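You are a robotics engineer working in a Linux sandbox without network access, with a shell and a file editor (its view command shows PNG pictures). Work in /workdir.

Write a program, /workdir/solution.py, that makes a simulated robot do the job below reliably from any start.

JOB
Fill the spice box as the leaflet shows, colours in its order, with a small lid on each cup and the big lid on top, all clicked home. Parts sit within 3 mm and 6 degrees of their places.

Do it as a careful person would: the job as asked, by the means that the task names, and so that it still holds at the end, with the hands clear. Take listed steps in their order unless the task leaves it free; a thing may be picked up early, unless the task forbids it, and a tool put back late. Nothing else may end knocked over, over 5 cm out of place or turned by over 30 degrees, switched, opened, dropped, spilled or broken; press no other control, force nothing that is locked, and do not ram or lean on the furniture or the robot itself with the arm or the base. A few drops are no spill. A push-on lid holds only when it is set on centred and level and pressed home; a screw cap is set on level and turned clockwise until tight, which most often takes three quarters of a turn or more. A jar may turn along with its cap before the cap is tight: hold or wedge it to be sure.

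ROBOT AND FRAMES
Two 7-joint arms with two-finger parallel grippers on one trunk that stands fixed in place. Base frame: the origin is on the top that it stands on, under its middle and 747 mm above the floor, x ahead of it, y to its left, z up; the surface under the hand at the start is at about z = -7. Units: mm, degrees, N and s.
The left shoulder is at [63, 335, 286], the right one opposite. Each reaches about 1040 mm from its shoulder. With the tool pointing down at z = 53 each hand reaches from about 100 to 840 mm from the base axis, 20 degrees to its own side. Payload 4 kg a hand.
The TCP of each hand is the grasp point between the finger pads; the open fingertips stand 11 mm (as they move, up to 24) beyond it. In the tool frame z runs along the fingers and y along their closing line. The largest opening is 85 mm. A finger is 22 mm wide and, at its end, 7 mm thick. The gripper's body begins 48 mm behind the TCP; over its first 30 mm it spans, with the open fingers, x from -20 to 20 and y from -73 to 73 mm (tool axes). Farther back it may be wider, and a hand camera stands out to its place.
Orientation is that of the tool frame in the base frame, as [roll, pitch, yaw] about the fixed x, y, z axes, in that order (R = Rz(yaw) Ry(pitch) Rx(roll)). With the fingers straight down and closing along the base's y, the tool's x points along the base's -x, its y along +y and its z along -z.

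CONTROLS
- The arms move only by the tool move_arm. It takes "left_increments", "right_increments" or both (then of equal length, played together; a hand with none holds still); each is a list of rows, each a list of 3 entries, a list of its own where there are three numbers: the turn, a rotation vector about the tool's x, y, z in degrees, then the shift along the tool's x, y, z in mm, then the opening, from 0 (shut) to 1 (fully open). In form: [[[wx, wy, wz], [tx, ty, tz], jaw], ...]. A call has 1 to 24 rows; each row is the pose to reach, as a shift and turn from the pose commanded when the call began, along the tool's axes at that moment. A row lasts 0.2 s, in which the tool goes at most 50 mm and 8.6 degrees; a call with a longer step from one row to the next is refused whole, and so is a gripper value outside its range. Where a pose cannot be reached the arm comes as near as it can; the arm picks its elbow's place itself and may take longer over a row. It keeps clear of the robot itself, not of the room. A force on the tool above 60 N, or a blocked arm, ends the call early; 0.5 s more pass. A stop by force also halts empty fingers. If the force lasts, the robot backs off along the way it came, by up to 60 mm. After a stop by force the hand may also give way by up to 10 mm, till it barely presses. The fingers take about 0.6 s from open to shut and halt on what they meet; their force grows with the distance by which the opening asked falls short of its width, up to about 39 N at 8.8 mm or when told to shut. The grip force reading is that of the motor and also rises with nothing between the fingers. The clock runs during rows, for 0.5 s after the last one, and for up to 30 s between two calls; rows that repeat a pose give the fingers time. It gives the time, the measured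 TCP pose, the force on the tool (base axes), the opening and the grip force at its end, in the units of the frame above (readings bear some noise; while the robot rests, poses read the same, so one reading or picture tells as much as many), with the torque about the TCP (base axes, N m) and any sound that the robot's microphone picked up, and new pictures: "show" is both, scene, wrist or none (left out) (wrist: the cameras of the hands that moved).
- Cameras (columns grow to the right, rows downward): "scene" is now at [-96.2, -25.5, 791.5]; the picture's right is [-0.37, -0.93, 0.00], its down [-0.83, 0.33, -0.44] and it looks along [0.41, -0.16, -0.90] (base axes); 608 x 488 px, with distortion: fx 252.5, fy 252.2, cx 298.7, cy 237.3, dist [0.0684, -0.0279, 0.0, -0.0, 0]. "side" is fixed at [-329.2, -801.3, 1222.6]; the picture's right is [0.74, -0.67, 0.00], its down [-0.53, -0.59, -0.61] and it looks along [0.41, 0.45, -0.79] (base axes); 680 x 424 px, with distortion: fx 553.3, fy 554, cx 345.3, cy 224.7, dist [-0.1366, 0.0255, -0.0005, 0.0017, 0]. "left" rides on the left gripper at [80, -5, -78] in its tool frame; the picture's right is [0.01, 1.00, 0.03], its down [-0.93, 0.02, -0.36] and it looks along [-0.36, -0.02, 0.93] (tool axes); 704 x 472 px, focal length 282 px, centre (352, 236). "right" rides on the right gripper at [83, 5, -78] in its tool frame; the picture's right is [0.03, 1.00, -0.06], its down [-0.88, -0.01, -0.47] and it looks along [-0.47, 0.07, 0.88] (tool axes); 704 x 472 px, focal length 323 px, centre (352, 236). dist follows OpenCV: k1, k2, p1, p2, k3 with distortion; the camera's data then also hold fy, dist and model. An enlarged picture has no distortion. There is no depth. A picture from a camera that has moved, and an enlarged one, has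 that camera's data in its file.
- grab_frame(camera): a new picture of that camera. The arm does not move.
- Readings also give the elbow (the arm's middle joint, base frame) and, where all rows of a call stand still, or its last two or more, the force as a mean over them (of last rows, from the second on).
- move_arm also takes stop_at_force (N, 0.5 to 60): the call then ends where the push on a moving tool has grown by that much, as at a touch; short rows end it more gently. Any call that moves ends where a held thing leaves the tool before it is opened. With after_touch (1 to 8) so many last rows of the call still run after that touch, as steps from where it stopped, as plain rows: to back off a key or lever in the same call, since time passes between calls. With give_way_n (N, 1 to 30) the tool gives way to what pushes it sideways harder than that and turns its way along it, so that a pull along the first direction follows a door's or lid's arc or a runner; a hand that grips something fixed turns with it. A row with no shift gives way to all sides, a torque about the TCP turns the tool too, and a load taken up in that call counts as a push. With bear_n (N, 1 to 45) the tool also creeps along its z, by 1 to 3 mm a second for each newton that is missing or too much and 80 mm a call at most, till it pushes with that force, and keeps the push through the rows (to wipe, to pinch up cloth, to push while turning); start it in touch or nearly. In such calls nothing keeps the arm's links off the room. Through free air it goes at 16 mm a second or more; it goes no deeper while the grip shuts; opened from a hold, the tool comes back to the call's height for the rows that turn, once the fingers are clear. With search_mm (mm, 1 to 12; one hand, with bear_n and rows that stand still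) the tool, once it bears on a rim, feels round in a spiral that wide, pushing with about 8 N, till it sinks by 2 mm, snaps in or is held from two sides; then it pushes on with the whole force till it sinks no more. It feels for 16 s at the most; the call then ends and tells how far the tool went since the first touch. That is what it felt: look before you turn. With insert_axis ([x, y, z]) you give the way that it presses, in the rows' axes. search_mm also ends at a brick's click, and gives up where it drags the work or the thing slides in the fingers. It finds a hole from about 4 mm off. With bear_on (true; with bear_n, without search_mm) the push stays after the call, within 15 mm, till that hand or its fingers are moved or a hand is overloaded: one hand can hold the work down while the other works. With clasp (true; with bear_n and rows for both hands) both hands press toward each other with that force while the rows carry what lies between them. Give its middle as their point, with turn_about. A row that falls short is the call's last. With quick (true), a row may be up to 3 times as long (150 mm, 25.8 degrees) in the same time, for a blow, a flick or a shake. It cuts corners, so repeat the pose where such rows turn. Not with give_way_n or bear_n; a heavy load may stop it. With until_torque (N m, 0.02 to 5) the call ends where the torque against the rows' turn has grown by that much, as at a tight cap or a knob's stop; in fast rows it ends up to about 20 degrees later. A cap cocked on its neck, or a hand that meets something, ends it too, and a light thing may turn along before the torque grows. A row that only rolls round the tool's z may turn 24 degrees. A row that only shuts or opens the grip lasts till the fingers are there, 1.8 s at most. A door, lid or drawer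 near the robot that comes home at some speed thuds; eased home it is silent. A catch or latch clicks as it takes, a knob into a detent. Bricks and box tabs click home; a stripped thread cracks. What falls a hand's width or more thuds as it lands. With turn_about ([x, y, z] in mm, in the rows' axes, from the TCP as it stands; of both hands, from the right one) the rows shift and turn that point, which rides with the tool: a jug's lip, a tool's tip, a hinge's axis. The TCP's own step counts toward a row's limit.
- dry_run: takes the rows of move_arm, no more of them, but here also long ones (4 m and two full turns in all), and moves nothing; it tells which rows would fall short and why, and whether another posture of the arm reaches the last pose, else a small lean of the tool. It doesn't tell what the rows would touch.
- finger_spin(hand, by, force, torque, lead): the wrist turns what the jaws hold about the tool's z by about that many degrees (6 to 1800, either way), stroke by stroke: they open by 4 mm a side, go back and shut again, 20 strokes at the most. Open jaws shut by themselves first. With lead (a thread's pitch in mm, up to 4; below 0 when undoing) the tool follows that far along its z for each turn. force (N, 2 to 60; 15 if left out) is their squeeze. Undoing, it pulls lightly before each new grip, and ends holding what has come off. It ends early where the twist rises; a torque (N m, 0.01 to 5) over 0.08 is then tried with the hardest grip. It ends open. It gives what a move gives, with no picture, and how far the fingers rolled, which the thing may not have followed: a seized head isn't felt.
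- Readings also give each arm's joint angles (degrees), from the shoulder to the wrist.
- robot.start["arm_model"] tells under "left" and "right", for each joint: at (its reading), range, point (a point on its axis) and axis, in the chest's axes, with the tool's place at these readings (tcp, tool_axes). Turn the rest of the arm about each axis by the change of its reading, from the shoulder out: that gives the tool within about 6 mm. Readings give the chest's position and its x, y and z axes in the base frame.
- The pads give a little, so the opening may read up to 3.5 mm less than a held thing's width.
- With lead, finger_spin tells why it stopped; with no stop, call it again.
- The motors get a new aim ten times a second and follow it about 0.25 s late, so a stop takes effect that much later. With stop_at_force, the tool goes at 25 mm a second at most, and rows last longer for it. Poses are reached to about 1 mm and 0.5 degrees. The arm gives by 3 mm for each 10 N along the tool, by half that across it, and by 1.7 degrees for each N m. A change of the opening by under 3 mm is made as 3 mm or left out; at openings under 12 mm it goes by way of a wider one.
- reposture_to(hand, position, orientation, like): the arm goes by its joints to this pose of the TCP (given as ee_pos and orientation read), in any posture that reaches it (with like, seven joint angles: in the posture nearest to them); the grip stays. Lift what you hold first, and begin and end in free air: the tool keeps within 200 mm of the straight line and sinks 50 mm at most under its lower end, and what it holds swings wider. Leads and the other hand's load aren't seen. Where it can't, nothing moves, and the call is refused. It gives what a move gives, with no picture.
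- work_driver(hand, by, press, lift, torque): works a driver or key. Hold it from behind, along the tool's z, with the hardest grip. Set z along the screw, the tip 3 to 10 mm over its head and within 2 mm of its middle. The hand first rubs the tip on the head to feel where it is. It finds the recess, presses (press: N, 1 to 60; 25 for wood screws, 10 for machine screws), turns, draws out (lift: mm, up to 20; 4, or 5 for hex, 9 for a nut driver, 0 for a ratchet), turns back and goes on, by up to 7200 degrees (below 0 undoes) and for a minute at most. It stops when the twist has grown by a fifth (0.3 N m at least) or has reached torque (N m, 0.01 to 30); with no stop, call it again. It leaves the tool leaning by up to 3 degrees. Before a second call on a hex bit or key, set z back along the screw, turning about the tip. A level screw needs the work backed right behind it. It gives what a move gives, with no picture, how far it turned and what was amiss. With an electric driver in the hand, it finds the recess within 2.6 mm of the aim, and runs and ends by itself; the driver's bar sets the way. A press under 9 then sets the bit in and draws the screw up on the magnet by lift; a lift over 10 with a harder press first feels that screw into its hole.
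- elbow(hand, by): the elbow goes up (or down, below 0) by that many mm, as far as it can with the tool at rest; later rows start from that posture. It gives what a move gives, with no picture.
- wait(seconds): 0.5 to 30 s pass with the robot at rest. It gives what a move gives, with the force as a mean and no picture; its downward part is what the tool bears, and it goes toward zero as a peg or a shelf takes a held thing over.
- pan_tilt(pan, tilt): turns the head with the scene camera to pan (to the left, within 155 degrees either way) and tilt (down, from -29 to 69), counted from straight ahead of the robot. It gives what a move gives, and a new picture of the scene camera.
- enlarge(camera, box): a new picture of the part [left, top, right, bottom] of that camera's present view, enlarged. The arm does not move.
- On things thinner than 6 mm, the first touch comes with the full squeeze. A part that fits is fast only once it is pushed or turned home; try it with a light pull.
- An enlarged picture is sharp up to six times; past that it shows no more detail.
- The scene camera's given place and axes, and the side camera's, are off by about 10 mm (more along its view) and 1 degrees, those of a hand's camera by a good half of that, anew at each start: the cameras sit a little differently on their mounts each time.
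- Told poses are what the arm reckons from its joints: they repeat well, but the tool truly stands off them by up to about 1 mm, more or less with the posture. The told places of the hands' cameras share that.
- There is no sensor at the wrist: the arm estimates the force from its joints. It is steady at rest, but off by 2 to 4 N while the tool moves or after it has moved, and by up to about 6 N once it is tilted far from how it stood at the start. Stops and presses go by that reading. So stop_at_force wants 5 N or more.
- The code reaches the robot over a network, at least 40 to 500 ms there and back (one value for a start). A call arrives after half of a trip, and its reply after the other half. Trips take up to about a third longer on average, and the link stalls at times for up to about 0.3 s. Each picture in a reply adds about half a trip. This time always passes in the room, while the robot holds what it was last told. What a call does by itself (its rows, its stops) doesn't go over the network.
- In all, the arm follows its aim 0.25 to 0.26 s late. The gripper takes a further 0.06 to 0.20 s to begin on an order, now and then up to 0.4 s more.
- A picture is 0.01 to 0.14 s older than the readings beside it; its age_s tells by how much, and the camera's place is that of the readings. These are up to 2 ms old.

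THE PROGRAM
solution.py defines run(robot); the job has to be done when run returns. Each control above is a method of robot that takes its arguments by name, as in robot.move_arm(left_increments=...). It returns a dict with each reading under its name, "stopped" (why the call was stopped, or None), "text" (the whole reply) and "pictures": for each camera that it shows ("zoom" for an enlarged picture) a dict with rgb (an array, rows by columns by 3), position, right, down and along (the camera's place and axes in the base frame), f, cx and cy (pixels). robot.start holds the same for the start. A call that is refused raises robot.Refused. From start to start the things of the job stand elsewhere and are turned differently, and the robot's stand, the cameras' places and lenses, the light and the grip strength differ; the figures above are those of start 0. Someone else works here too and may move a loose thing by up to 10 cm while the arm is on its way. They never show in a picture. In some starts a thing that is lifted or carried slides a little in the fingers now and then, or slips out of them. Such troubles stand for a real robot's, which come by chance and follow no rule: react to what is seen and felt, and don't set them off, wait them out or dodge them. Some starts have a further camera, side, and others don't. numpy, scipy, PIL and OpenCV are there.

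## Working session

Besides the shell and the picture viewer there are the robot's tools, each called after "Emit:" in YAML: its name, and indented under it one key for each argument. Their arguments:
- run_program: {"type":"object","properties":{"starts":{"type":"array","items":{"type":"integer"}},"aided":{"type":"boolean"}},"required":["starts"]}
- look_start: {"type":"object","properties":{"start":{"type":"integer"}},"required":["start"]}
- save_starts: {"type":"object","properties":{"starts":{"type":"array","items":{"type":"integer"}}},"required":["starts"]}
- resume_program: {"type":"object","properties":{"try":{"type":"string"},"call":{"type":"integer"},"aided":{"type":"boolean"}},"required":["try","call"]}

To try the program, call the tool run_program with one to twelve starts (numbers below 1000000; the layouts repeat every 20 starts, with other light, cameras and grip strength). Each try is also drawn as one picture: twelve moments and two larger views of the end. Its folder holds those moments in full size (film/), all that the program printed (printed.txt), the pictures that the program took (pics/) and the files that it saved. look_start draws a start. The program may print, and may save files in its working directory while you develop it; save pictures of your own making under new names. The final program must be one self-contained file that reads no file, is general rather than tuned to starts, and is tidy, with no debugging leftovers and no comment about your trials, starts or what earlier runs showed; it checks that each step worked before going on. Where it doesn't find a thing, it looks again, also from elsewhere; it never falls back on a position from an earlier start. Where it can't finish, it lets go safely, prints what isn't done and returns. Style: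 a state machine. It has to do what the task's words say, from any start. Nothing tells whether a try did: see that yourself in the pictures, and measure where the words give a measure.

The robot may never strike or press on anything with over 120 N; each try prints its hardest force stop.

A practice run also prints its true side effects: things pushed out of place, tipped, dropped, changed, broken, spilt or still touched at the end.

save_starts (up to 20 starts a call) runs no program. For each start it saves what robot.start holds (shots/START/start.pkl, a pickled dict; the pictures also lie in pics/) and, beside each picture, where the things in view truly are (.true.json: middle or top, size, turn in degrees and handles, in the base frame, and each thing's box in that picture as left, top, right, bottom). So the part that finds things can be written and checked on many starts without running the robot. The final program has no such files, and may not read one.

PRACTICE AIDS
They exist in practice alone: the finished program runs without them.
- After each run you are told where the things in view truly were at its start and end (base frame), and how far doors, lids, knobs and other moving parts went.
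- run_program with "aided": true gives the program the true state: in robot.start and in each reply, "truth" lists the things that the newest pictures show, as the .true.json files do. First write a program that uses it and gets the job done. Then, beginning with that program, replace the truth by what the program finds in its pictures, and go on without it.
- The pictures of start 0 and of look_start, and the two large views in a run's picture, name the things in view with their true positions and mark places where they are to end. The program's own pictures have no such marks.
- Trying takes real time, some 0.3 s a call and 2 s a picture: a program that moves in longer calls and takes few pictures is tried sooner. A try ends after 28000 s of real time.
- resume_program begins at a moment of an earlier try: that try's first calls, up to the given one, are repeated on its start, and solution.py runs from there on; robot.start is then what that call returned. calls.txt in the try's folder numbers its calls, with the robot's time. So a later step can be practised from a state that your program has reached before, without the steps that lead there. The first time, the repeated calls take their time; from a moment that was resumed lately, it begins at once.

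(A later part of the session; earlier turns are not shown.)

```bash
cd /workdir && ls && wc -l src/*.py && cat dev/build.sh && cat src/a_head.py src/e_arm.py
```

```text
__pycache__
dev
pics
runs
shots
solution.py
src
start0
   58 src/a_head.py
  182 src/b_view.py
  119 src/c_leaflet.py
  156 src/d_parts.py
  194 src/e_arm.py
  160 src/f_world.py
  279 src/g_survey.py
  351 src/h_job.py
 1499 total
#!/bin/bash
cd /workdir
if [ "$1" = final ]; then cat src/*.py > solution.py; else cat src/*.py dev/hook.py dev/hook2.py dev/hook3.py > solution.py; fi
python3 -m py_compile solution.py && wc -l solution.py
"""Fill the spice box as its leaflet shows.

For each step of the leaflet a small lid is clicked onto the cup of that
colour, and the closed cup is carried by the lid's knob to its place in the
box. The big lid is clicked on last. Units are mm, degrees and N.
"""
from dataclasses import dataclass, field, replace
from itertools import product

import cv2
import numpy as np
from scipy.optimize import least_squares, linear_sum_assignment
from scipy.spatial.transform import Rotation

UP = np.array([0.0, 0.0, 1.0])

# Proportions of the kit; all of them are multiplied by the measured scale.
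BOX_RADIUS, BOX_HEIGHT, BOX_RIM, BOX_FLOOR = 87.0, 68.3, 2.1, 4.0
CUP_RADIUS, CUP_HEIGHT, CUP_RIM = 25.75, 40.2, 1.4
LID_RADIUS, LID_HEIGHT, LID_EDGE, LID_PLUG = 26.15, 24.15, 6.65, 5.0
KNOB_RADIUS, KNOB_FACE, KNOB_HEIGHT = 7.0, 6.7, 16.0
COVER_HEIGHT, COVER_PLUG, COVER_FACE = 33.2, 7.0, 10.8
COVER_WINDOW, COVER_KNOB_RADIUS, COVER_KNOB_HEIGHT = 68.6, 14.1, 21.5
RING_RADIUS = 55.3
TRAY_FLOOR = 3.9


class Setback(Exception):
    """A step did not work; the message tells what was seen or felt."""


def unit(vector):
    return vector / np.linalg.norm(vector, axis=-1, keepdims=True)


def heading(angle):
    """Level unit vector(s) at an angle from the base's x."""
    angle = np.radians(angle)
    return np.stack([np.cos(angle), np.sin(angle), np.zeros_like(angle)], -1)


def bearing(vector):
    return np.degrees(np.arctan2(vector[..., 1], vector[..., 0]))


def wrap(angle):
    return (angle + 180.0) % 360.0 - 180.0


def gap(a, b):
    """Level distance between points."""
    return np.linalg.norm(np.asarray(a)[..., :2] - np.asarray(b)[..., :2], axis=-1)


def at_height(point, z):
    return np.array([point[0], point[1], z], float)


# -------------------------------------------------------------------- arms

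PINCH = 18.0        # a knob is held this far beyond the TCP
FULL_OPENING = 85.0
WRIST_REACH = (247.0, 708.0)
TWIST_LIMIT = 135
TOUCH_FORCE, PRESS_FORCE = 6.0, 52.0
PARK = (320, 55, 240)   # radius and angle round the shoulder, height
PARK_JOINTS = [-55, 4, 0, 111, 0, 64, 0]

# The hand as balls (x, y, z, radius) in the tool frame; the first four are the finger pads.
HAND = np.array([[0, 19, 13, 11], [0, -19, 13, 11], [0, 21, -10, 14], [0, -21, -10, 14],
                 [0, 31, -40, 22], [0, -31, -40, 22], [0, 48, -76, 28], [0, -48, -76, 28],
                 [0, 0, -78, 32], [0, 0, -122, 57], [0, 0, -190, 48], [0, 0, -250, 48], [0, 0, -310, 60],
                 [88, 0, -96, 26], [50, 25, -165, 28], [50, -25, -165, 28]], float)


@dataclass(frozen=True)
class Pose:
    """Where the pinch point is and how the hand stands.

    twist: the camera's side of the hand, from the direction away from the shoulder.
    lean: tilt about the fingers' closing line; above 0 it raises the camera.
    The three may be arrays, for many poses at once.
    """
    point: np.ndarray
    twist: float
    lean: float

    def at(self, point):
        return replace(self, point=np.asarray(point, float))

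    def at_height(self, z):
        return self.at(at_height(self.point, z))


@dataclass
class Load:
    """A held part: its kind, its mark in the tool frame and the spot that it was lifted from."""
    kind: Kind
    mark: np.ndarray
    origin: np.ndarray


class Arm:
    """One arm with its gripper and its camera."""

    def __init__(self, robot, side):
        self.robot, self.side = robot, side
        self.camera = Camera(side, 5.0, 0.6)
        model = robot.start["arm_model"][side]
        joints = np.array(model["point"])
        self.shoulder = at_height(joints[0], joints[1, 2]) + robot.start["chest position"]
        self.outward = np.sign(self.shoulder[1])
        self.hand_length = np.linalg.norm(model["tcp"] - joints[5]) + PINCH
        self.opening = FULL_OPENING
        self.load = None
        self.parked = self.clicked = False
        self.read(robot.start)
        self.finder = self.look()

    def read(self, reply):
        self.reply = reply
        self.tcp = np.array(reply[f"{self.side}_ee_pos"], float)
        self.tool = Rotation.from_euler("xyz", reply[f"{self.side}_orientation"], degrees=True).as_matrix()
        self.force = np.array(reply[f"{self.side}_contact_force"], float)
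        self.width = reply[f"{self.side}_grip_width"]
        self.joints = np.array(reply[f"{self.side}_joint angles"], float)
        point, roll = self.tcp + PINCH * self.tool[:, 2], -self.outward * self.joints[6]
        twist = roll + wrap(bearing(self.tool[:, 0]) - bearing(point - self.shoulder) - roll)
        self.pose = Pose(point, twist, np.degrees(np.arcsin(self.tool[2, 0])))

    def axes(self, pose):
        """The tool's x, y and z at a pose, as columns."""
        yaw = pose.twist + bearing(pose.point - self.shoulder)
        lean = np.radians(pose.lean + 0 * yaw)[..., None]
        x = heading(yaw) * np.cos(lean) + UP * np.sin(lean)
        z = heading(yaw) * np.sin(lean) - UP * np.cos(lean)
        return np.stack([x, np.cross(z, x), z], -1)

    def stretch(self, pose):
        """Distance from the shoulder to the wrist."""
        wrist = pose.point - self.hand_length * self.axes(pose)[..., 2]
        return np.linalg.norm(wrist - self.shoulder, axis=-1)

    def around(self, radius, angle, z, twist=0.0, lean=0.0):
        """A pose given round the shoulder, with angles counted toward the arm's own side."""
        point = at_height(self.shoulder + radius * heading(angle * self.outward), z)
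        return Pose(point, twist * self.outward, lean)

    def rows(self, frames):
        """Rows that lead from here through frames (pinch point, tool axes)."""
        return [[Rotation.from_matrix(self.tool.T @ axes).as_rotvec(degrees=True).tolist(),
                 ((point - PINCH * axes[:, 2] - self.tcp) @ self.tool).tolist(),
                 float(self.opening / FULL_OPENING)] for point, axes in frames]

    def play(self, frames, **options):
        """Run one call; tell why it was stopped, if it was."""
        self.parked = False
        self.read(self.robot.move_arm(**{f"{self.side}_increments": self.rows(frames)}, **options))
        sounds = [line for line in self.reply["text"].splitlines() if line.startswith("heard")]
        self.clicked |= any(word in line for line in sounds for word in ("snap", "click"))
        if self.load and self.width < self.load.kind.knob_radius:
            lost, self.load = self.load, None
            raise Setback(f"the {lost.kind.name} has left the fingers")
        return self.reply["stopped"]

    def can_follow(self, poses):
        picks = np.unique(np.linspace(0, len(poses) - 1, 20).round().astype(int))
        rows = self.rows([(poses[i].point, self.axes(poses[i])) for i in picks])
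        try:
            return "fall short" not in self.robot.dry_run(**{f"{self.side}_increments": rows})["text"]
        except self.robot.Refused:
            return False

    def follow(self, poses):
        frames = [(pose.point, self.axes(pose)) for pose in poses + poses[-1:]]
        for chunk in np.array_split(np.arange(len(frames)), (len(frames) + 21) // 22):
            if self.play([frames[i] for i in chunk]):
                raise Setback(f"the {self.side} arm was stopped: {self.reply['stopped']}")
            if np.linalg.norm(self.pose.point - frames[chunk[-1]][0]) > 8:
                raise Setback(f"the {self.side} arm fell short of its way")

    def slide(self, point, axes=None, step=20.0, **options):
        """Go straight to a near point, in rows of at most that step; tell whether it was stopped."""
        start, axes = self.pose.point, self.tool if axes is None else axes
        turn = Rotation.from_matrix(self.tool.T @ axes).as_rotvec()
        count = max(np.linalg.norm(point - start) / step, np.degrees(np.linalg.norm(turn)) / 5)
        shares = np.linspace(0, 1, int(np.clip(np.ceil(count), 1, 23)) + 1)[1:].tolist() + [1.0]
        return self.play([(start + share * (point - start), self.tool @ Rotation.from_rotvec(share * turn).as_matrix())
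                          for share in shares], **options)

    def feel_down(self, point, axes, step, likely=0.0):
        """Go gently to a point; tell whether something was met on the way.

        A touch more than likely above the point counts only if it is felt twice.
        """
        touched_at = np.inf
        while self.slide(point, axes, step, stop_at_force=TOUCH_FORCE):
            height = self.pose.point[2]
            if height < point[2] + likely or height > touched_at - 1.5:
                return True
            touched_at = height
        return False

    def press(self):
        """Push straight down, harder and harder till something clicks, and ease off again."""
        start, rest, strain = self.pose.point, self.force, np.zeros(3)
        while not self.clicked and self.force[2] < PRESS_FORCE and strain[2] > -45:
            push = start - self.pose.point + 0.15 * (self.force - rest)
            push[2] = -np.clip((PRESS_FORCE - self.force[2]) / 3.3, 1.0, 3.0)
            aim = self.pose.point + push
            stopped = self.slide(aim, step=1.0)
            strain = np.zeros(3) if stopped else strain + aim - self.pose.point
            if stopped:
                break
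        self.slide(self.pose.point - strain, step=3.0)

    def set_opening(self, opening):
        self.opening = min(opening, FULL_OPENING)
        self.play([(self.pose.point, self.tool)] * 2)

    def held_mark(self):
        return self.tcp + self.tool @ self.load.mark

    def raise_elbow(self):
        """Undo the elbow's sideways drift, which uses up the wrist's range."""
        outward = unit(at_height(self.tcp - self.hand_length * self.tool[:, 2] - self.shoulder, 0))
        if abs((self.reply[f"{self.side}_elbow"] - self.shoulder) @ np.cross(UP, outward)) > 90:
            try:
                self.read(self.robot.elbow(hand=self.side, by=250))
            except self.robot.Refused:
                pass

    def rest(self):
        """Come to the parking pose with the elbow up and every joint far from its end."""
        pose = self.around(*PARK)
        if abs(self.joints - PARK_JOINTS).max() > 20 or np.linalg.norm(self.pose.point - pose.point) > 10:
            axes = self.axes(pose)
            self.read(self.robot.reposture_to(
                hand=self.side, position=(pose.point - PINCH * axes[:, 2]).tolist(), like=PARK_JOINTS,
                orientation=Rotation.from_matrix(axes).as_euler("xyz", degrees=True).tolist()))
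        self.parked = True

    def look(self):
        return View(self.robot.grab_frame(camera=self.side)["pictures"][self.side], self.camera, self)

    def look_closely(self, points):
        """An enlarged view of the region around some points."""
        self.finder.remount()
        box = self.finder.frame(self.finder.tcp + (points - self.tcp) @ self.tool @ self.finder.tool.T)
        return View(self.robot.enlarge(camera=self.side, box=box)["pictures"]["zoom"], self.camera, self)
```

```bash
cd /workdir && cat src/h_job.py
```

```text
# ----------------------------------------------------------------- the job

OUT_OF_REACH = 1000.0
RELAY_COST = 9.0
PATIENCE = 10       # setbacks and corrections allowed for any one step


class Job:
    """The state machine. Each state is a method that returns the next state.

    clear_view -> look_round -> choose -> pick -> close_cup -> pack -> check_box -> choose ...
    ... choose -> pick -> close_box -> finish

    A setback in any state leads through recover and, with something in the
    hand, put_aside to search and from there back to choose.
    """

    def __init__(self, robot):
        self.robot = robot
        self.arms = [Arm(robot, "left"), Arm(robot, "right")]
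        self.holds = list(product(self.arms, LEANS))
        self.table = Table(self.arms)
        self.survey = Survey(robot, self.table)
        self.arm, self.lean = self.holds[0]
        self.axes = self.part = self.cup = self.spot = self.shift = self.after_pick = None
        self.failed = []
        self.setbacks = self.progress = 0
        self.covered = False

    def run(self):
        state = self.clear_view
        while state:
            try:
                state = state()
            except (Setback, self.robot.Refused) as trouble:
                print(f"{state.__name__}: {trouble}")
                self.setbacks += 1
                state = self.recover if self.setbacks <= PATIENCE else self.finish

    # States

    def clear_view(self):
        """Take both hands up and out to their sides."""
        for arm in self.arms:
            self.arm, pose = arm, arm.pose
            angle, twist = arm.outward * bearing(pose.point - arm.shoulder), arm.outward * pose.twist
            high = max(pose.point[2], 300)
            stops = [pose, pose.at_height(high)]
            stops += [arm.around(PARK[0], angle + t * (PARK[1] - angle), high + t * (PARK[2] - high), (1 - t) * twist)
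                      for t in np.linspace(0, 1, 11)]
            poses = paced(arm, np.array([[*p.point, p.twist, p.lean] for p in stops]), 40)
            while poses and not arm.can_follow(poses):
                poses = poses[:-5]
            if poses:
                arm.follow(poses)
            arm.rest()
        return self.look_round

    def look_round(self):
        """Read the leaflet, calibrate the cameras and find the parts."""
        self.survey.read_leaflet()
        views = self.survey.look_from_all_sides()
        self.survey.calibrate(views)
        return self.count_parts(views)

    def choose(self):
        """Decide what to pick up next, with which hand and at what lean."""
        table = self.table
        steps = [step for step in range(7) if step not in table.packed]
        self.cup = next((cup for cup in table.of_kind(CUP, JAR) if cup.step in steps[:1]), None)
        self.part = self.spot = None
        if not steps:
            costs = self.plan_cover()
        elif not self.cup:
            raise Setback(f"the cup of step {steps[0] + 2} was not found")
        else:
            costs = self.plan_jar() if self.cup.kind is JAR else self.plan_lid()
        if costs.min() >= OUT_OF_REACH:
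            raise Setback(f"no hand can take the {self.part.kind.name} to its place")
        self.arm, self.lean = self.holds[costs.argmin()]
        return self.pick

    def pick(self):
        """Take the chosen part by its knob."""
        arm, table, part = self.arm, self.table, self.part
        knob = 2 * table.scale * part.kind.knob_radius
        arm.opening = knob + 16
        self.hover(part.kind, table.foot(part))
        self.look_at(part)
        point = table.foot(part) + UP * table.pinch_height(part.kind, self.lean)
        self.come_down(point, 24, 4)
        if arm.feel_down(point, self.axes, 2, likely=2.5) and arm.pose.point[2] > point[2] + 2.5:
            raise Setback("the fingers met something beside the knob")
        arm.set_opening(0)
        if abs(arm.width - knob) > 3:
            raise Setback(f"the fingers shut to {arm.width} mm and so have missed the knob")
        arm.load = Load(part.kind, (part.mark - arm.tcp) @ arm.tool * [1, 0, 1], table.foot(part))
        table.loose.remove(part)
        return self.after_pick

    def close_cup(self):
        """Click the held lid onto its cup, which then hangs on it."""
        arm, table, cup = self.arm, self.table, self.cup
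        self.press_on(cup)
        knob = at_height(arm.held_mark(), table.foot(cup)[2] + table.scale * JAR.edge.height)
        arm.load = Load(JAR, (knob - arm.tcp) @ arm.tool, table.foot(cup))
        table.loose.remove(cup)
        return self.pack

    def pack(self):
        """Stand the closed cup in its place in the box."""
        table = self.table
        self.hover(JAR, table.place_of(self.cup.step))
        if self.look_at(table.box) > 5:
            raise Setback("the box has moved")
        self.check_hold()
        self.stand_in_box(table.place_of(self.cup.step), table.scale * BOX_HEIGHT + 5)
        return self.check_box

    def nudge(self):
        """Shift a cup that stands a little off its place."""
        self.arm.slide(self.arm.pose.point + UP * 10, self.axes, 4)
        self.stand_in_box(self.arm.load.origin + self.shift, 10)
        return self.check_box

    def check_box(self):
        """See from above that every packed cup is in its place."""
        table = self.table
        if not self.survey.review_box(self.survey.look_into_box(self.arm)):
            raise Setback("a cup is missing from its place")
        if len(table.packed) > self.progress:
            self.progress, self.setbacks, self.failed = len(table.packed), 0, []
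        else:
            self.setbacks += 1
        return self.choose if self.setbacks <= PATIENCE else self.finish

    def close_box(self):
        """Click the big lid onto the box."""
        self.press_on(self.table.box)
        self.let_go()
        return self.check_cover

    def check_cover(self):
        """See from above that the big lid has stayed in its seat."""
        table = self.table
        cover = Part(COVER, table.seat(table.box) + UP * table.scale * COVER.edge.height)
        if locate(self.survey.look_into_box(self.arm), cover, table.scale) > 6:
            raise Setback("the big lid lies off the box")
        self.covered = True
        return self.finish

    def recover(self):
        """Back away from where something went wrong."""
        arm = self.arm
        if self.part:
            self.failed.append((self.holds.index((arm, self.lean)), self.part.mark))
        self.part = self.spot = None
        arm.set_opening(0 if arm.load else max(arm.opening, arm.width + 11))
        if not self.survey.views:
            return self.clear_view
        clear = self.table.height + self.table.scale * BOX_HEIGHT + (75 if arm.load else 35)
        if arm.pose.point[2] < clear:
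            arm.slide(at_height(arm.pose.point, clear), step=10)
        return self.put_aside if arm.load else self.search

    def put_aside(self):
        """Set what is held down on a free spot, to be taken up afresh."""
        arm, table = self.arm, self.table
        load = arm.load
        tall, short = (COVER, COVER) if load.kind is COVER else (JAR, LID)
        radius = table.scale * tall.radius
        spots, tried = [load.origin] if self.spot is None else [self.spot], []
        for spot in spots + self.survey.free_spots(load.origin, radius):
            if len(tried) > 5 or any(gap(spot, other) < 50 for other in tried) or table.in_box(spot):
                continue
            if not table.stances(arm, self.lean, tall, spot):
                continue
            tried.append(spot)
            self.hover(tall, spot)
            high, low = (spot + UP * table.pinch_height(kind, self.lean) for kind in (tall, short))
            met = arm.feel_down(low - UP * 10, self.axes, 4)
            if met and min(abs(arm.pose.point[2] - 2 - point[2]) for point in (high, low)) < 8:
                self.let_go()
                return self.search
        raise Setback(f"no free spot for the {load.kind.name}")

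    def search(self):
        """Look over the whole table afresh."""
        survey = self.survey
        views = survey.look_again(OVERVIEWS + CROSS_VIEWS)
        moved = survey.find_box(views)
        self.arm = max(self.arms, key=lambda arm: gap(arm.shoulder, self.table.box.mark))
        views.append(survey.look_into_box(self.arm))
        survey.review_box(views[-1], turned=moved > 5)
        return self.count_parts(views)

    def finish(self):
        """Leave the hands empty and clear, and say what is not done."""
        for arm in sorted(self.arms, key=lambda arm: arm is not self.arm):
            try:
                if arm.load:
                    arm.feel_down(at_height(arm.pose.point, self.table.height), arm.tool, 5)
                    self.let_go()
                if self.table.sheet is not None:
                    self.survey.park(arm)
            except (Setback, self.robot.Refused) as trouble:
                print(f"finish: {trouble}")
        undone = [f"step {step + 2} (a cup with its lid)" for step in range(7) if step not in self.table.packed]
        undone += [] if self.covered else ["step 9 (the big lid)"]
        print("Not done: " + ", ".join(undone) if undone else "The spice box is filled and closed.")

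    # Planning: costs are arrays with one entry for each hold (arm and lean)

    def count_parts(self, views):
        """Take stock, with further views from elsewhere if a part is missing."""
        known = list(self.table.loose)
        if not self.survey.take_stock(views):
            views = views + self.survey.look_again(FAR_VIEWS)
            self.table.loose = known
            self.survey.take_stock(views)
        return self.choose

    def reaching(self, kind, foot):
        stances = (self.table.stances(arm, lean, kind, foot) for arm, lean in self.holds)
        return np.array([found[0][0] if found else OUT_OF_REACH for found in stances])

    def fetching(self, part):
        costs = self.reaching(part.kind, self.table.foot(part)) + [LEANS[lean] for _, lean in self.holds]
        for hold, mark in self.failed:
            costs[hold] += 3.0
            costs += 3.0 * (gap(mark, part.mark) < 10)
        return costs

    def plan_lid(self):
        """Share the lids out among the open cups, and take the one that falls to the next cup."""
        table = self.table
        lids = table.of_kind(LID)
        if not lids:
            raise Setback("no small lid was found")
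        cups = sorted(table.of_kind(CUP), key=lambda cup: cup.step)[:len(lids)]
        closing = np.array([self.reaching(LID, table.seat(cup)) + self.reaching(JAR, table.place_of(cup.step))
                            for cup in cups])
        fetching = np.array([self.fetching(lid) for lid in lids])
        direct = (closing[:, None] + fetching).min(axis=2)
        relayed = RELAY_COST + closing.min(axis=1)[:, None] + fetching.min(axis=1)
        self.part = lids[linear_sum_assignment(np.minimum(direct, relayed))[1][0]]
        return self.plan_delivery(self.close_cup, closing[0])

    def plan_jar(self):
        table, self.part = self.table, self.cup
        place = table.place_of(self.cup.step)
        if gap(self.cup.mark, place) > 8:
            return self.plan_delivery(self.pack, self.reaching(JAR, place))
        self.shift, self.after_pick = at_height(place - self.cup.mark, 0), self.nudge
        return self.fetching(self.cup)

    def plan_cover(self):
        if not self.table.of_kind(COVER):
            raise Setback("the big lid was not found")
        self.part = self.table.of_kind(COVER)[0]
        return self.plan_delivery(self.close_box, self.reaching(COVER, self.table.seat(self.table.box)))

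    def plan_delivery(self, state, delivering):
        """Bring the part in one hold if that goes well, else first to a spot where it can change hands."""
        part, fetching = self.part, self.fetching(self.part)
        costs, self.after_pick = fetching + delivering, state
        best, delivering = costs.min(), delivering + [LEANS[lean] for _, lean in self.holds]
        if best > RELAY_COST + fetching.min() + delivering.min():
            for spot in self.survey.free_spots(part.mark, self.table.scale * part.kind.radius):
                there = self.reaching(part.kind, spot)
                total = RELAY_COST + (fetching + there).min() + (there + delivering).min()
                if total < best:
                    best, costs, self.spot, self.after_pick = total, fetching + there, spot, self.put_aside
            self.setbacks += self.spot is not None
        return costs

    # Motions

    def hover(self, kind, foot):
        """Go to above where such a part has, or is to have, its foot."""
        for other in self.arms:
            if other is not self.arm:
                self.survey.park(other)
        for _, pose, above in self.table.stances(self.arm, self.lean, kind, foot)[:6]:
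            if self.table.travel(self.arm, above):
                self.axes = self.arm.axes(pose)
                return
        raise Setback(f"no free way for the {self.arm.side} arm")

    def look_at(self, part):
        """Correct a part's place from close by; tell by how much."""
        middle = part.mark - UP * (8 if part.kind in (LID, JAR) else 0)
        view = self.arm.look_closely(circle_points(middle, self.table.scale * part.kind.radius + 14))
        return locate(view, part, self.table.scale)

    def check_hold(self):
        """See how the held part sits in the fingers now."""
        arm, kind = self.arm, self.arm.load.kind
        middle = arm.held_mark() - UP * (0 if kind is COVER else 14)
        view = arm.look_closely(circle_points(middle, self.table.scale * kind.radius + 12))
        shift, match = shift_in_fingers(view, kind, arm.held_mark(), self.table.scale)
        if match < 0.15:
            raise Setback(f"the {kind.name} sits askew in the fingers")
        arm.load.mark += shift @ arm.tool

    def pinch_for(self, foot):
        """Where the pinch point is when the held part's foot is at a point."""
        load = self.arm.load
        return foot + UP * self.table.scale * load.kind.edge.height + self.axes @ ([0, 0, PINCH] - load.mark)

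    def come_down(self, point, free, left):
        """Come straight down toward a point: briskly while the way is surely free, then feeling."""
        self.arm.slide(point + UP * free, self.axes)
        for height in sorted({max(free - 10, left), left}, reverse=True):
            if self.arm.feel_down(point + UP * height, self.axes, 5):
                raise Setback(f"something is in the way {self.arm.pose.point[2] - point[2]:.0f} mm above the aim")

    def press_on(self, vessel):
        """Set the held lid centred on a cup or the box and press till it clicks."""
        arm, table = self.arm, self.table
        self.hover(arm.load.kind, table.seat(vessel))
        self.look_at(vessel)
        self.check_hold()
        point = self.pinch_for(table.seat(vessel))
        arm.clicked = False
        self.come_down(point, 26, 14)
        if vessel.kind is CUP and self.look_at(vessel) > 2.5:
            raise Setback("the cup has moved")
        if not (arm.feel_down(point - UP * 6, self.axes, 1.5, likely=20) or arm.clicked):
            raise Setback(f"the lid did not meet the {vessel.kind.name}")
        arm.press()
        if not arm.clicked:
            raise Setback(f"the lid did not click onto the {vessel.kind.name}")

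    def stand_in_box(self, foot, free):
        point = self.pinch_for(foot)
        self.come_down(point, free, 10)
        if not self.arm.feel_down(point - UP * 8, self.axes, 1.5, likely=11):
            raise Setback("no cup hangs on the lid")
        self.cup.kind, self.cup.mark = JAR, self.arm.held_mark()
        self.table.packed[self.cup.step] = self.cup
        self.let_go()

    def let_go(self):
        self.arm.load = None
        self.arm.set_opening(self.arm.width + 11)
        self.arm.slide(self.arm.pose.point + UP * 50, step=12)


def run(robot):
    Job(robot).run()
```

```bash
cd /workdir && cat src/b_view.py src/d_parts.py
```

```text
# ---------------------------------------------------------------- pictures

def fingertip(width):
    """How far the fingertips stand beyond the TCP at an opening."""
    return 24.0 - 13.0 * (width / 85.0) ** 2.3


class Camera:
    """A camera, and the shift and turn by which it sits off its told place."""

    def __init__(self, name, shift, turn):
        self.name = name
        self.mount = np.zeros(6)
        self.doubt = np.array([shift, shift, 2 * shift, turn, turn, turn])


class View:
    """A picture with its camera. A hand's picture also knows the tool's pose."""

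    def __init__(self, picture, camera, arm=None):
        self.rgb = np.asarray(picture["rgb"], np.float32)
        self.white = self.rgb.min(axis=2)
        self.smooth = cv2.GaussianBlur(self.white, (0, 0), 0.8)
        self.told_place = np.array(picture["position"], float)
        self.told_axes = np.column_stack([picture[k] for k in ("right", "down", "along")])
        self.f = float(picture["f"])
        self.middle = np.array([picture["cx"], picture["cy"]]) - 0.5
        self.size = np.array(self.white.shape[::-1])
        self.free = np.ones(self.white.shape, np.float32)
        self.camera = camera
        self.remount()
        if arm:
            self.tcp, self.tool = arm.tcp, arm.tool
            self.hide_fingers(arm.width)

    def remount(self):
        """Correct the told camera by what is known of its mount."""
        mount = self.camera.mount
        self.place = self.told_place + self.told_axes @ mount[:3]
        self.axes = self.told_axes @ Rotation.from_rotvec(mount[3:], degrees=True).as_matrix()

    def hide_fingers(self, width):
        half, tip = width / 2, fingertip(width)
        pad = product((-11.5, 11.5), (half + 0.3, half + 11), (tip - 40, tip + 0.5))
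        link = product((-20, 20), (half + 2, half + 32), (-55, tip - 38))
        for corners in (np.array(list(pad)), np.array(list(link))):
            for side in (1, -1):
                self.hide(self.tcp + (corners * [1, side, 1]) @ self.tool.T)

    def hide(self, points):
        """Leave out what lies behind the convex body with these corners."""
        pixels = self.project(points.reshape(-1, 3)).astype(np.int32)
        cv2.fillConvexPoly(self.free, cv2.convexHull(pixels), 0.0)

    def frame(self, points):
        """A box of the picture, in its proportions, around points in space."""
        pixels = self.project(points.reshape(-1, 3))
        low, high = pixels.min(axis=0), pixels.max(axis=0)
        half = self.size / 2 * np.clip(np.max((high - low) / self.size), 1 / 6, 0.98)
        middle = np.clip((low + high) / 2, half, self.size - half)
        return np.concatenate([middle - half, middle + half]).round().astype(int).tolist()

    def project(self, points):
        local = self.axes.T @ points.reshape(-1, 3).T - (self.place @ self.axes)[:, None]
        pixels = np.clip(self.middle[:, None] + self.f / np.maximum(local[2], 1.0) * local[:2], -2e4, 2e4)
        return np.stack(pixels.astype(np.float32), -1).reshape(*points.shape[:-1], 2)

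    def sample(self, image, points):
        """Values of an image of this view at a grid of points in space."""
        return cv2.remap(image, self.project(points), None, cv2.INTER_LINEAR)

    def sees(self, points):
        return self.sample(self.free, points) > 0.99

    def pixel_size(self, point):
        return max((point - self.place) @ self.axes[:, 2], 20.0) / self.f

    def along_ray(self, point, z):
        """The point at height z that lies on the line of sight to a point."""
        ray = point - self.place
        return self.place + ray * (z - self.place[2]) / ray[2]


def circle_points(centre, radii, count=72):
    """Points on level circles: one row for each angle, one column for each radius."""
    spokes = heading(np.arange(count) * 360.0 / count)
    return centre + spokes[:, None] * np.atleast_1d(radii)[None, :, None]


@dataclass
class Circle:
    """A level circle as one view shows it; support is the share of it that has an edge."""
    view: View
    centre: np.ndarray
    radius: float
    support: float
    visible: float
    contrast: float

    def __post_init__(self):
        self.ray = unit((self.centre - self.view.place) @ self.view.axes)
        self.angle = self.radius / np.linalg.norm(self.centre - self.view.place)

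    def radius_at(self, point):
        """Its radius, if its true centre is the given point."""
        return self.angle * np.linalg.norm(point - self.view.place)


def edge_step(view, image, points, spokes, reach, sign, band):
    """How much an image changes, within reach of points on circles, the way that their edge does."""
    def fall(at):
        return view.sample(image, at - spokes * reach) - view.sample(image, at + spokes * reach)
    return fall(points) - fall(points - spokes * band) if band else sign * fall(points)


def fit_circle(view, centre, radius, sign=1, band=0.0):
    """Refine a circle that is bright inside (sign 1) or outside (-1), or bounds a bright band that wide."""
    pixel = view.pixel_size(centre)
    spokes = circle_points(np.zeros(3), 1.0, 120)[:, 0]
    model = np.column_stack([spokes[:, :2], np.ones(len(spokes))])
    rows = np.arange(len(spokes))
    tolerance = max(0.7 * pixel, 0.22, 0.007 * radius)
    for span in (4 * tolerance, 3 * tolerance, 2.5 * tolerance):
        offsets = np.linspace(-span, span, 25)
        points = circle_points(centre, radius + offsets, len(spokes))
        slope = edge_step(view, view.smooth, points, spokes[:, None], max(0.7 * pixel, 0.25 * band), sign, band)
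        peak = np.clip(slope.argmax(axis=1), 1, len(offsets) - 2)
        before, top, after = (slope[rows, peak + k] for k in (-1, 0, 1))
        fraction = 0.5 * (after - before) / np.maximum(2 * top - before - after, 1e-6)
        edge = offsets[peak] + np.clip(fraction, -1, 1) * (offsets[1] - offsets[0])
        visible = view.sees(points).all(axis=1)
        usable = visible & (top > 4) & (top >= before) & (top >= after)
        if usable.sum() < 20:
            return None
        weight = usable * 1.0
        for _ in range(8):
            change = np.linalg.lstsq(model * weight[:, None], edge * weight, rcond=None)[0]
            miss = edge - model @ change
            weight = usable / (1 + (miss / tolerance) ** 2)
        centre, radius = centre + [change[0], change[1], 0], radius + change[2]
    levels = view.sample(view.white, circle_points(centre, radius + sign * offsets * 1.5, len(spokes)))[usable]
    bright, dark = levels[:, :13].max(axis=1), levels[:, -4:].mean(axis=1)
    contrast = np.median((bright - dark) / (bright + 30.0))
    return Circle(view, centre, radius, np.mean(usable & (abs(miss) < tolerance)), visible.mean(), contrast)


def find_circles(view, middle, reach, radius, spread, sign, band, count, least):
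    """Level circles of about that radius within reach of a point, best first."""
    cell = max(radius / 50, min(radius / 9, 0.8 * view.pixel_size(middle)), reach / 450)
    span = np.arange(-reach - 1.3 * radius, reach + 1.3 * radius, cell)
    grid = middle + np.stack([*np.meshgrid(span, span), np.zeros((len(span),) * 2)], -1)
    blur = max(0.5 * cell / view.pixel_size(middle), 0.5)
    flat = view.sample(cv2.GaussianBlur(view.white, (0, 0), blur), grid)
    valid = cv2.erode(view.sees(grid).astype(np.float32), np.ones((5, 5)))
    strength, fall = cv2.cartToPolar(*(cv2.Sobel(flat, -1, *order, scale=-sign / 8) for order in ((1, 0), (0, 1))))
    weight = (255 * valid * strength / (strength + 4.0)).astype(np.uint8)
    fall, falls = (fall * 40 + 0.5).astype(np.uint8), np.arange(256) / 40
    angles = np.radians(np.arange(0, 360, 10))
    agreements = (255 * np.clip(8 * np.cos(falls - angles[:, None]) - 7, 0, 1)).astype(np.uint8)
    facing = [cv2.dilate(cv2.multiply(weight, cv2.LUT(fall, agreement), scale=1 / 255 / len(angles)), np.ones((2, 2)))
              for agreement in agreements]
    border = int(radius * (1 + spread) / cell) + 2
    inner = len(span) - 2 * border
    radii = np.arange(radius * (1 - spread), radius * (1 + spread), 0.8 * cell)
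    scores = np.zeros((len(radii), inner, inner), np.uint8)
    for score, r in zip(scores, radii / cell):
        for image, angle in zip(facing, angles):
            x, y = border + int(np.ceil(r * np.cos(angle))), border + int(np.ceil(r * np.sin(angle)))
            score += image[y:y + inner, x:x + inner]
    best = scores.max(axis=0)
    found = []
    for _ in range(count):
        y, x = np.unravel_index(best.argmax(), best.shape)
        if best[y, x] < 0.6 * 255 * least:
            break
        circle = fit_circle(view, grid[y + border, x + border], radii[scores[:, y, x].argmax()], sign, band)
        if circle and circle.support >= least and abs(circle.radius / radius - 1) < spread + 0.02:
            found.append(circle)
        cv2.circle(best, (int(x), int(y)), int(0.8 * radius / cell), 0, -1)
    return sorted(found, key=lambda c: -c.support)


# ------------------------------------------------------------------- parts

@dataclass(frozen=True)
class Edge:
    """A circle round a part's axis that shows in pictures; sign and band are those of fit_circle."""
    radius: float
    height: float
    sign: int = 1
    band: float = 0.0


@dataclass(frozen=True)
class Kind:
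    """A kind of part. The centre of its first edge, its mark, tells where a part is."""
    name: str
    radius: float
    height: float
    edges: tuple
    knob_radius: float = 0.0
    knob_height: float = 0.0

    @property
    def edge(self):
        return self.edges[0]


JAR_HEIGHT = CUP_HEIGHT + LID_HEIGHT - LID_PLUG
BOX = Kind("box", BOX_RADIUS, BOX_HEIGHT, (Edge(BOX_RADIUS, BOX_HEIGHT, band=BOX_RIM),))
CUP = Kind("cup", LID_RADIUS, CUP_HEIGHT, (Edge(CUP_RADIUS, CUP_HEIGHT, band=CUP_RIM),))
LID = Kind("small lid", LID_RADIUS, LID_HEIGHT, (Edge(KNOB_FACE, LID_HEIGHT - 0.5), Edge(LID_RADIUS, LID_EDGE)),
           KNOB_RADIUS, KNOB_HEIGHT)
JAR = Kind("closed cup", LID_RADIUS, JAR_HEIGHT, (Edge(KNOB_FACE, JAR_HEIGHT - 0.5), CUP.edge),
           KNOB_RADIUS, KNOB_HEIGHT)
COVER = Kind("big lid", BOX_RADIUS, COVER_HEIGHT, (Edge(COVER_WINDOW, COVER_FACE, sign=-1),),
             COVER_KNOB_RADIUS, COVER_KNOB_HEIGHT)


@dataclass(eq=False)
class Part:
    kind: Kind
    mark: np.ndarray
    sightings: list = field(default_factory=list)
    step: int = None


def fit_edge(view, centre, edge, scale):
    return fit_circle(view, centre, scale * edge.radius, edge.sign, scale * edge.band)


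def find_edges(view, middle, reach, edge, scale, spread, count, least):
    return find_circles(view, middle, reach, scale * edge.radius, spread, edge.sign, scale * edge.band, count, least)


def looks_like(kind, circle, scale):
    """Whether a circle of the right size is really the mark of such a part."""
    view = circle.view
    if circle.support < 0.7 * circle.visible or circle.contrast < 0.27:
        return False
    if kind is BOX:
        window = fit_edge(view, circle.centre, COVER.edge, circle.radius / BOX_RADIUS)
        return not (window and looks_like(COVER, window, scale))
    if kind is COVER:
        knob = circle.centre + UP * scale * (COVER_HEIGHT - COVER_FACE)
        dark = np.percentile(view.sample(view.white, circle_points(knob, [4, 8, 12, 14], 12)), 25)
        return dark < 0.5 * np.median(view.sample(view.white, circle_points(circle.centre, circle.radius * 1.1)))
    if kind in (LID, JAR):
        below = kind.edges[1]
        rim = fit_edge(view, circle.centre + UP * scale * (below.height - kind.edge.height), below, scale)
        return bool(rim and rim.support > 0.3 * rim.visible and gap(rim.centre, circle.centre) < 3)
    return True


def sightings(view, kind, middle, reach, scale, spread):
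    """Marks of parts of a kind that a view shows near a point, at that point's height."""
    circles = find_edges(view, middle, reach, kind.edge, scale, spread, 3 if kind in (BOX, COVER) else 24, 0.45)
    return [c for c in circles if looks_like(kind, c, scale)]


def shift_in_fingers(view, kind, mark, scale):
    """How far a held part is seen below and beside where it is believed to be, and how well it shows there."""
    sags, sways = (grid.ravel() for grid in np.meshgrid(np.arange(-5, 13, 0.25), np.arange(-2.5, 2.6, 0.25)))
    marks = mark - sags[:, None] * UP + sways[:, None] * view.tool[:, 1]
    reach = max(0.4, view.pixel_size(mark))
    smooth = cv2.GaussianBlur(view.white, (0, 0), 0.7 * reach / view.pixel_size(mark))
    spokes, match = heading(np.arange(0.0, 360.0, 4.0)), 0.0
    for edge in kind.edges:
        points = marks[:, None] + scale * (UP * (edge.height - kind.edge.height) + edge.radius * spokes)
        step = edge_step(view, smooth, points, spokes, reach, edge.sign, scale * edge.band)
        seen = view.sees(points)
        match += (seen * step / (abs(step) + 15.0)).sum(axis=1) / (seen.sum(axis=1) + 3) / len(kind.edges)
    return marks[match.argmax()] - mark, match.max()


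def roughness(view, spot, radius):
    """Strength of the sharpest edges on the surface round a spot, and the share of it that is seen."""
    span = np.arange(-radius - 6, radius + 6)
    grid = spot + np.stack([*np.meshgrid(span, span), np.zeros((len(span),) * 2)], -1)
    within = gap(grid, spot) < radius
    seen = within & (cv2.erode(view.sees(grid).astype(np.uint8), np.ones((11, 11))) > 0)
    if not seen.any():
        return 0.0, 0.0
    flat = np.log(cv2.GaussianBlur(view.sample(view.rgb, grid), (0, 0), 1.5) + 20.0)
    slope = np.hypot(*np.gradient(flat, axis=(0, 1))).max(axis=2)
    return np.percentile(slope[seen], 99), seen.sum() / within.sum()


def gather(kind, circles, within):
    """Group sightings that agree in place into parts, the best attested first."""
    parts, circles = [], list(circles)
    while circles:
        groups = [[c for c in circles if gap(c.centre, seed.centre) < within] for seed in circles]
        group = max(groups, key=lambda g: sum(c.support * c.contrast for c in g))
        parts.append(Part(kind, np.median([c.centre for c in group], axis=0), group))
        circles = [c for c in circles if gap(c.centre, parts[-1].mark) > 1.6 * within]
    return parts


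def ray_miss(circle, point):
    """How far the line of sight to a circle's centre passes from a point, in the camera's x and y."""
    view = circle.view
    offset = (point - view.place) @ view.axes
    return (offset - circle.ray * (offset @ circle.ray))[:2]


def adjust(parts, cameras, scale, slack):
    """Fit the cameras' mounts and the parts' places to all sightings together.

    The first part stands on the table and most others, within the slack, on trays.
    """
    seen = [(i, cameras.index(c.view.camera), c) for i, part in enumerate(parts) for c in part.sightings]
    part_of, camera_of = (np.array([s[k] for s in seen]) for k in (0, 1))
    places = np.array([c.view.told_place for _, _, c in seen])
    axes = np.array([c.view.told_axes for _, _, c in seen])
    rays = np.array([c.ray for _, _, c in seen])
    noise = np.array([np.hypot(0.2, 0.15 * c.view.pixel_size(c.centre)) / c.support ** 2 for _, _, c in seen])
    doubt = np.array([camera.doubt for camera in cameras])
    first = np.array([part.mark for part in parts])
    rises = np.array([TRAY_FLOOR + scale * (part.kind.edge.height - parts[0].kind.edge.height) for part in parts[1:]])

    def misses(values):
        mounts, marks = values[:doubt.size].reshape(-1, 6), values[doubt.size:].reshape(-1, 3)
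        offsets = np.einsum("ni,nij->nj", marks[part_of] - places, axes) - mounts[camera_of, :3]
        sights = Rotation.from_rotvec(mounts[camera_of, 3:], degrees=True).apply(rays)
        return np.concatenate([(np.cross(offsets, sights) / noise[:, None]).ravel(),
                               (marks[1:, 2] - marks[0, 2] - rises) / slack,
                               (mounts / doubt).ravel(), (marks - first).ravel() / 30.0])

    values = np.concatenate([np.ravel([camera.mount for camera in cameras]), first.ravel()])
    for loss in ("soft_l1", "cauchy"):
        values = least_squares(misses, values, loss=loss, f_scale=2.0, max_nfev=60).x
    for camera, mount in zip(cameras, values[:doubt.size].reshape(-1, 6)):
        camera.mount = mount
    for part, mark in zip(parts, values[doubt.size:].reshape(-1, 3)):
        part.mark = mark
```

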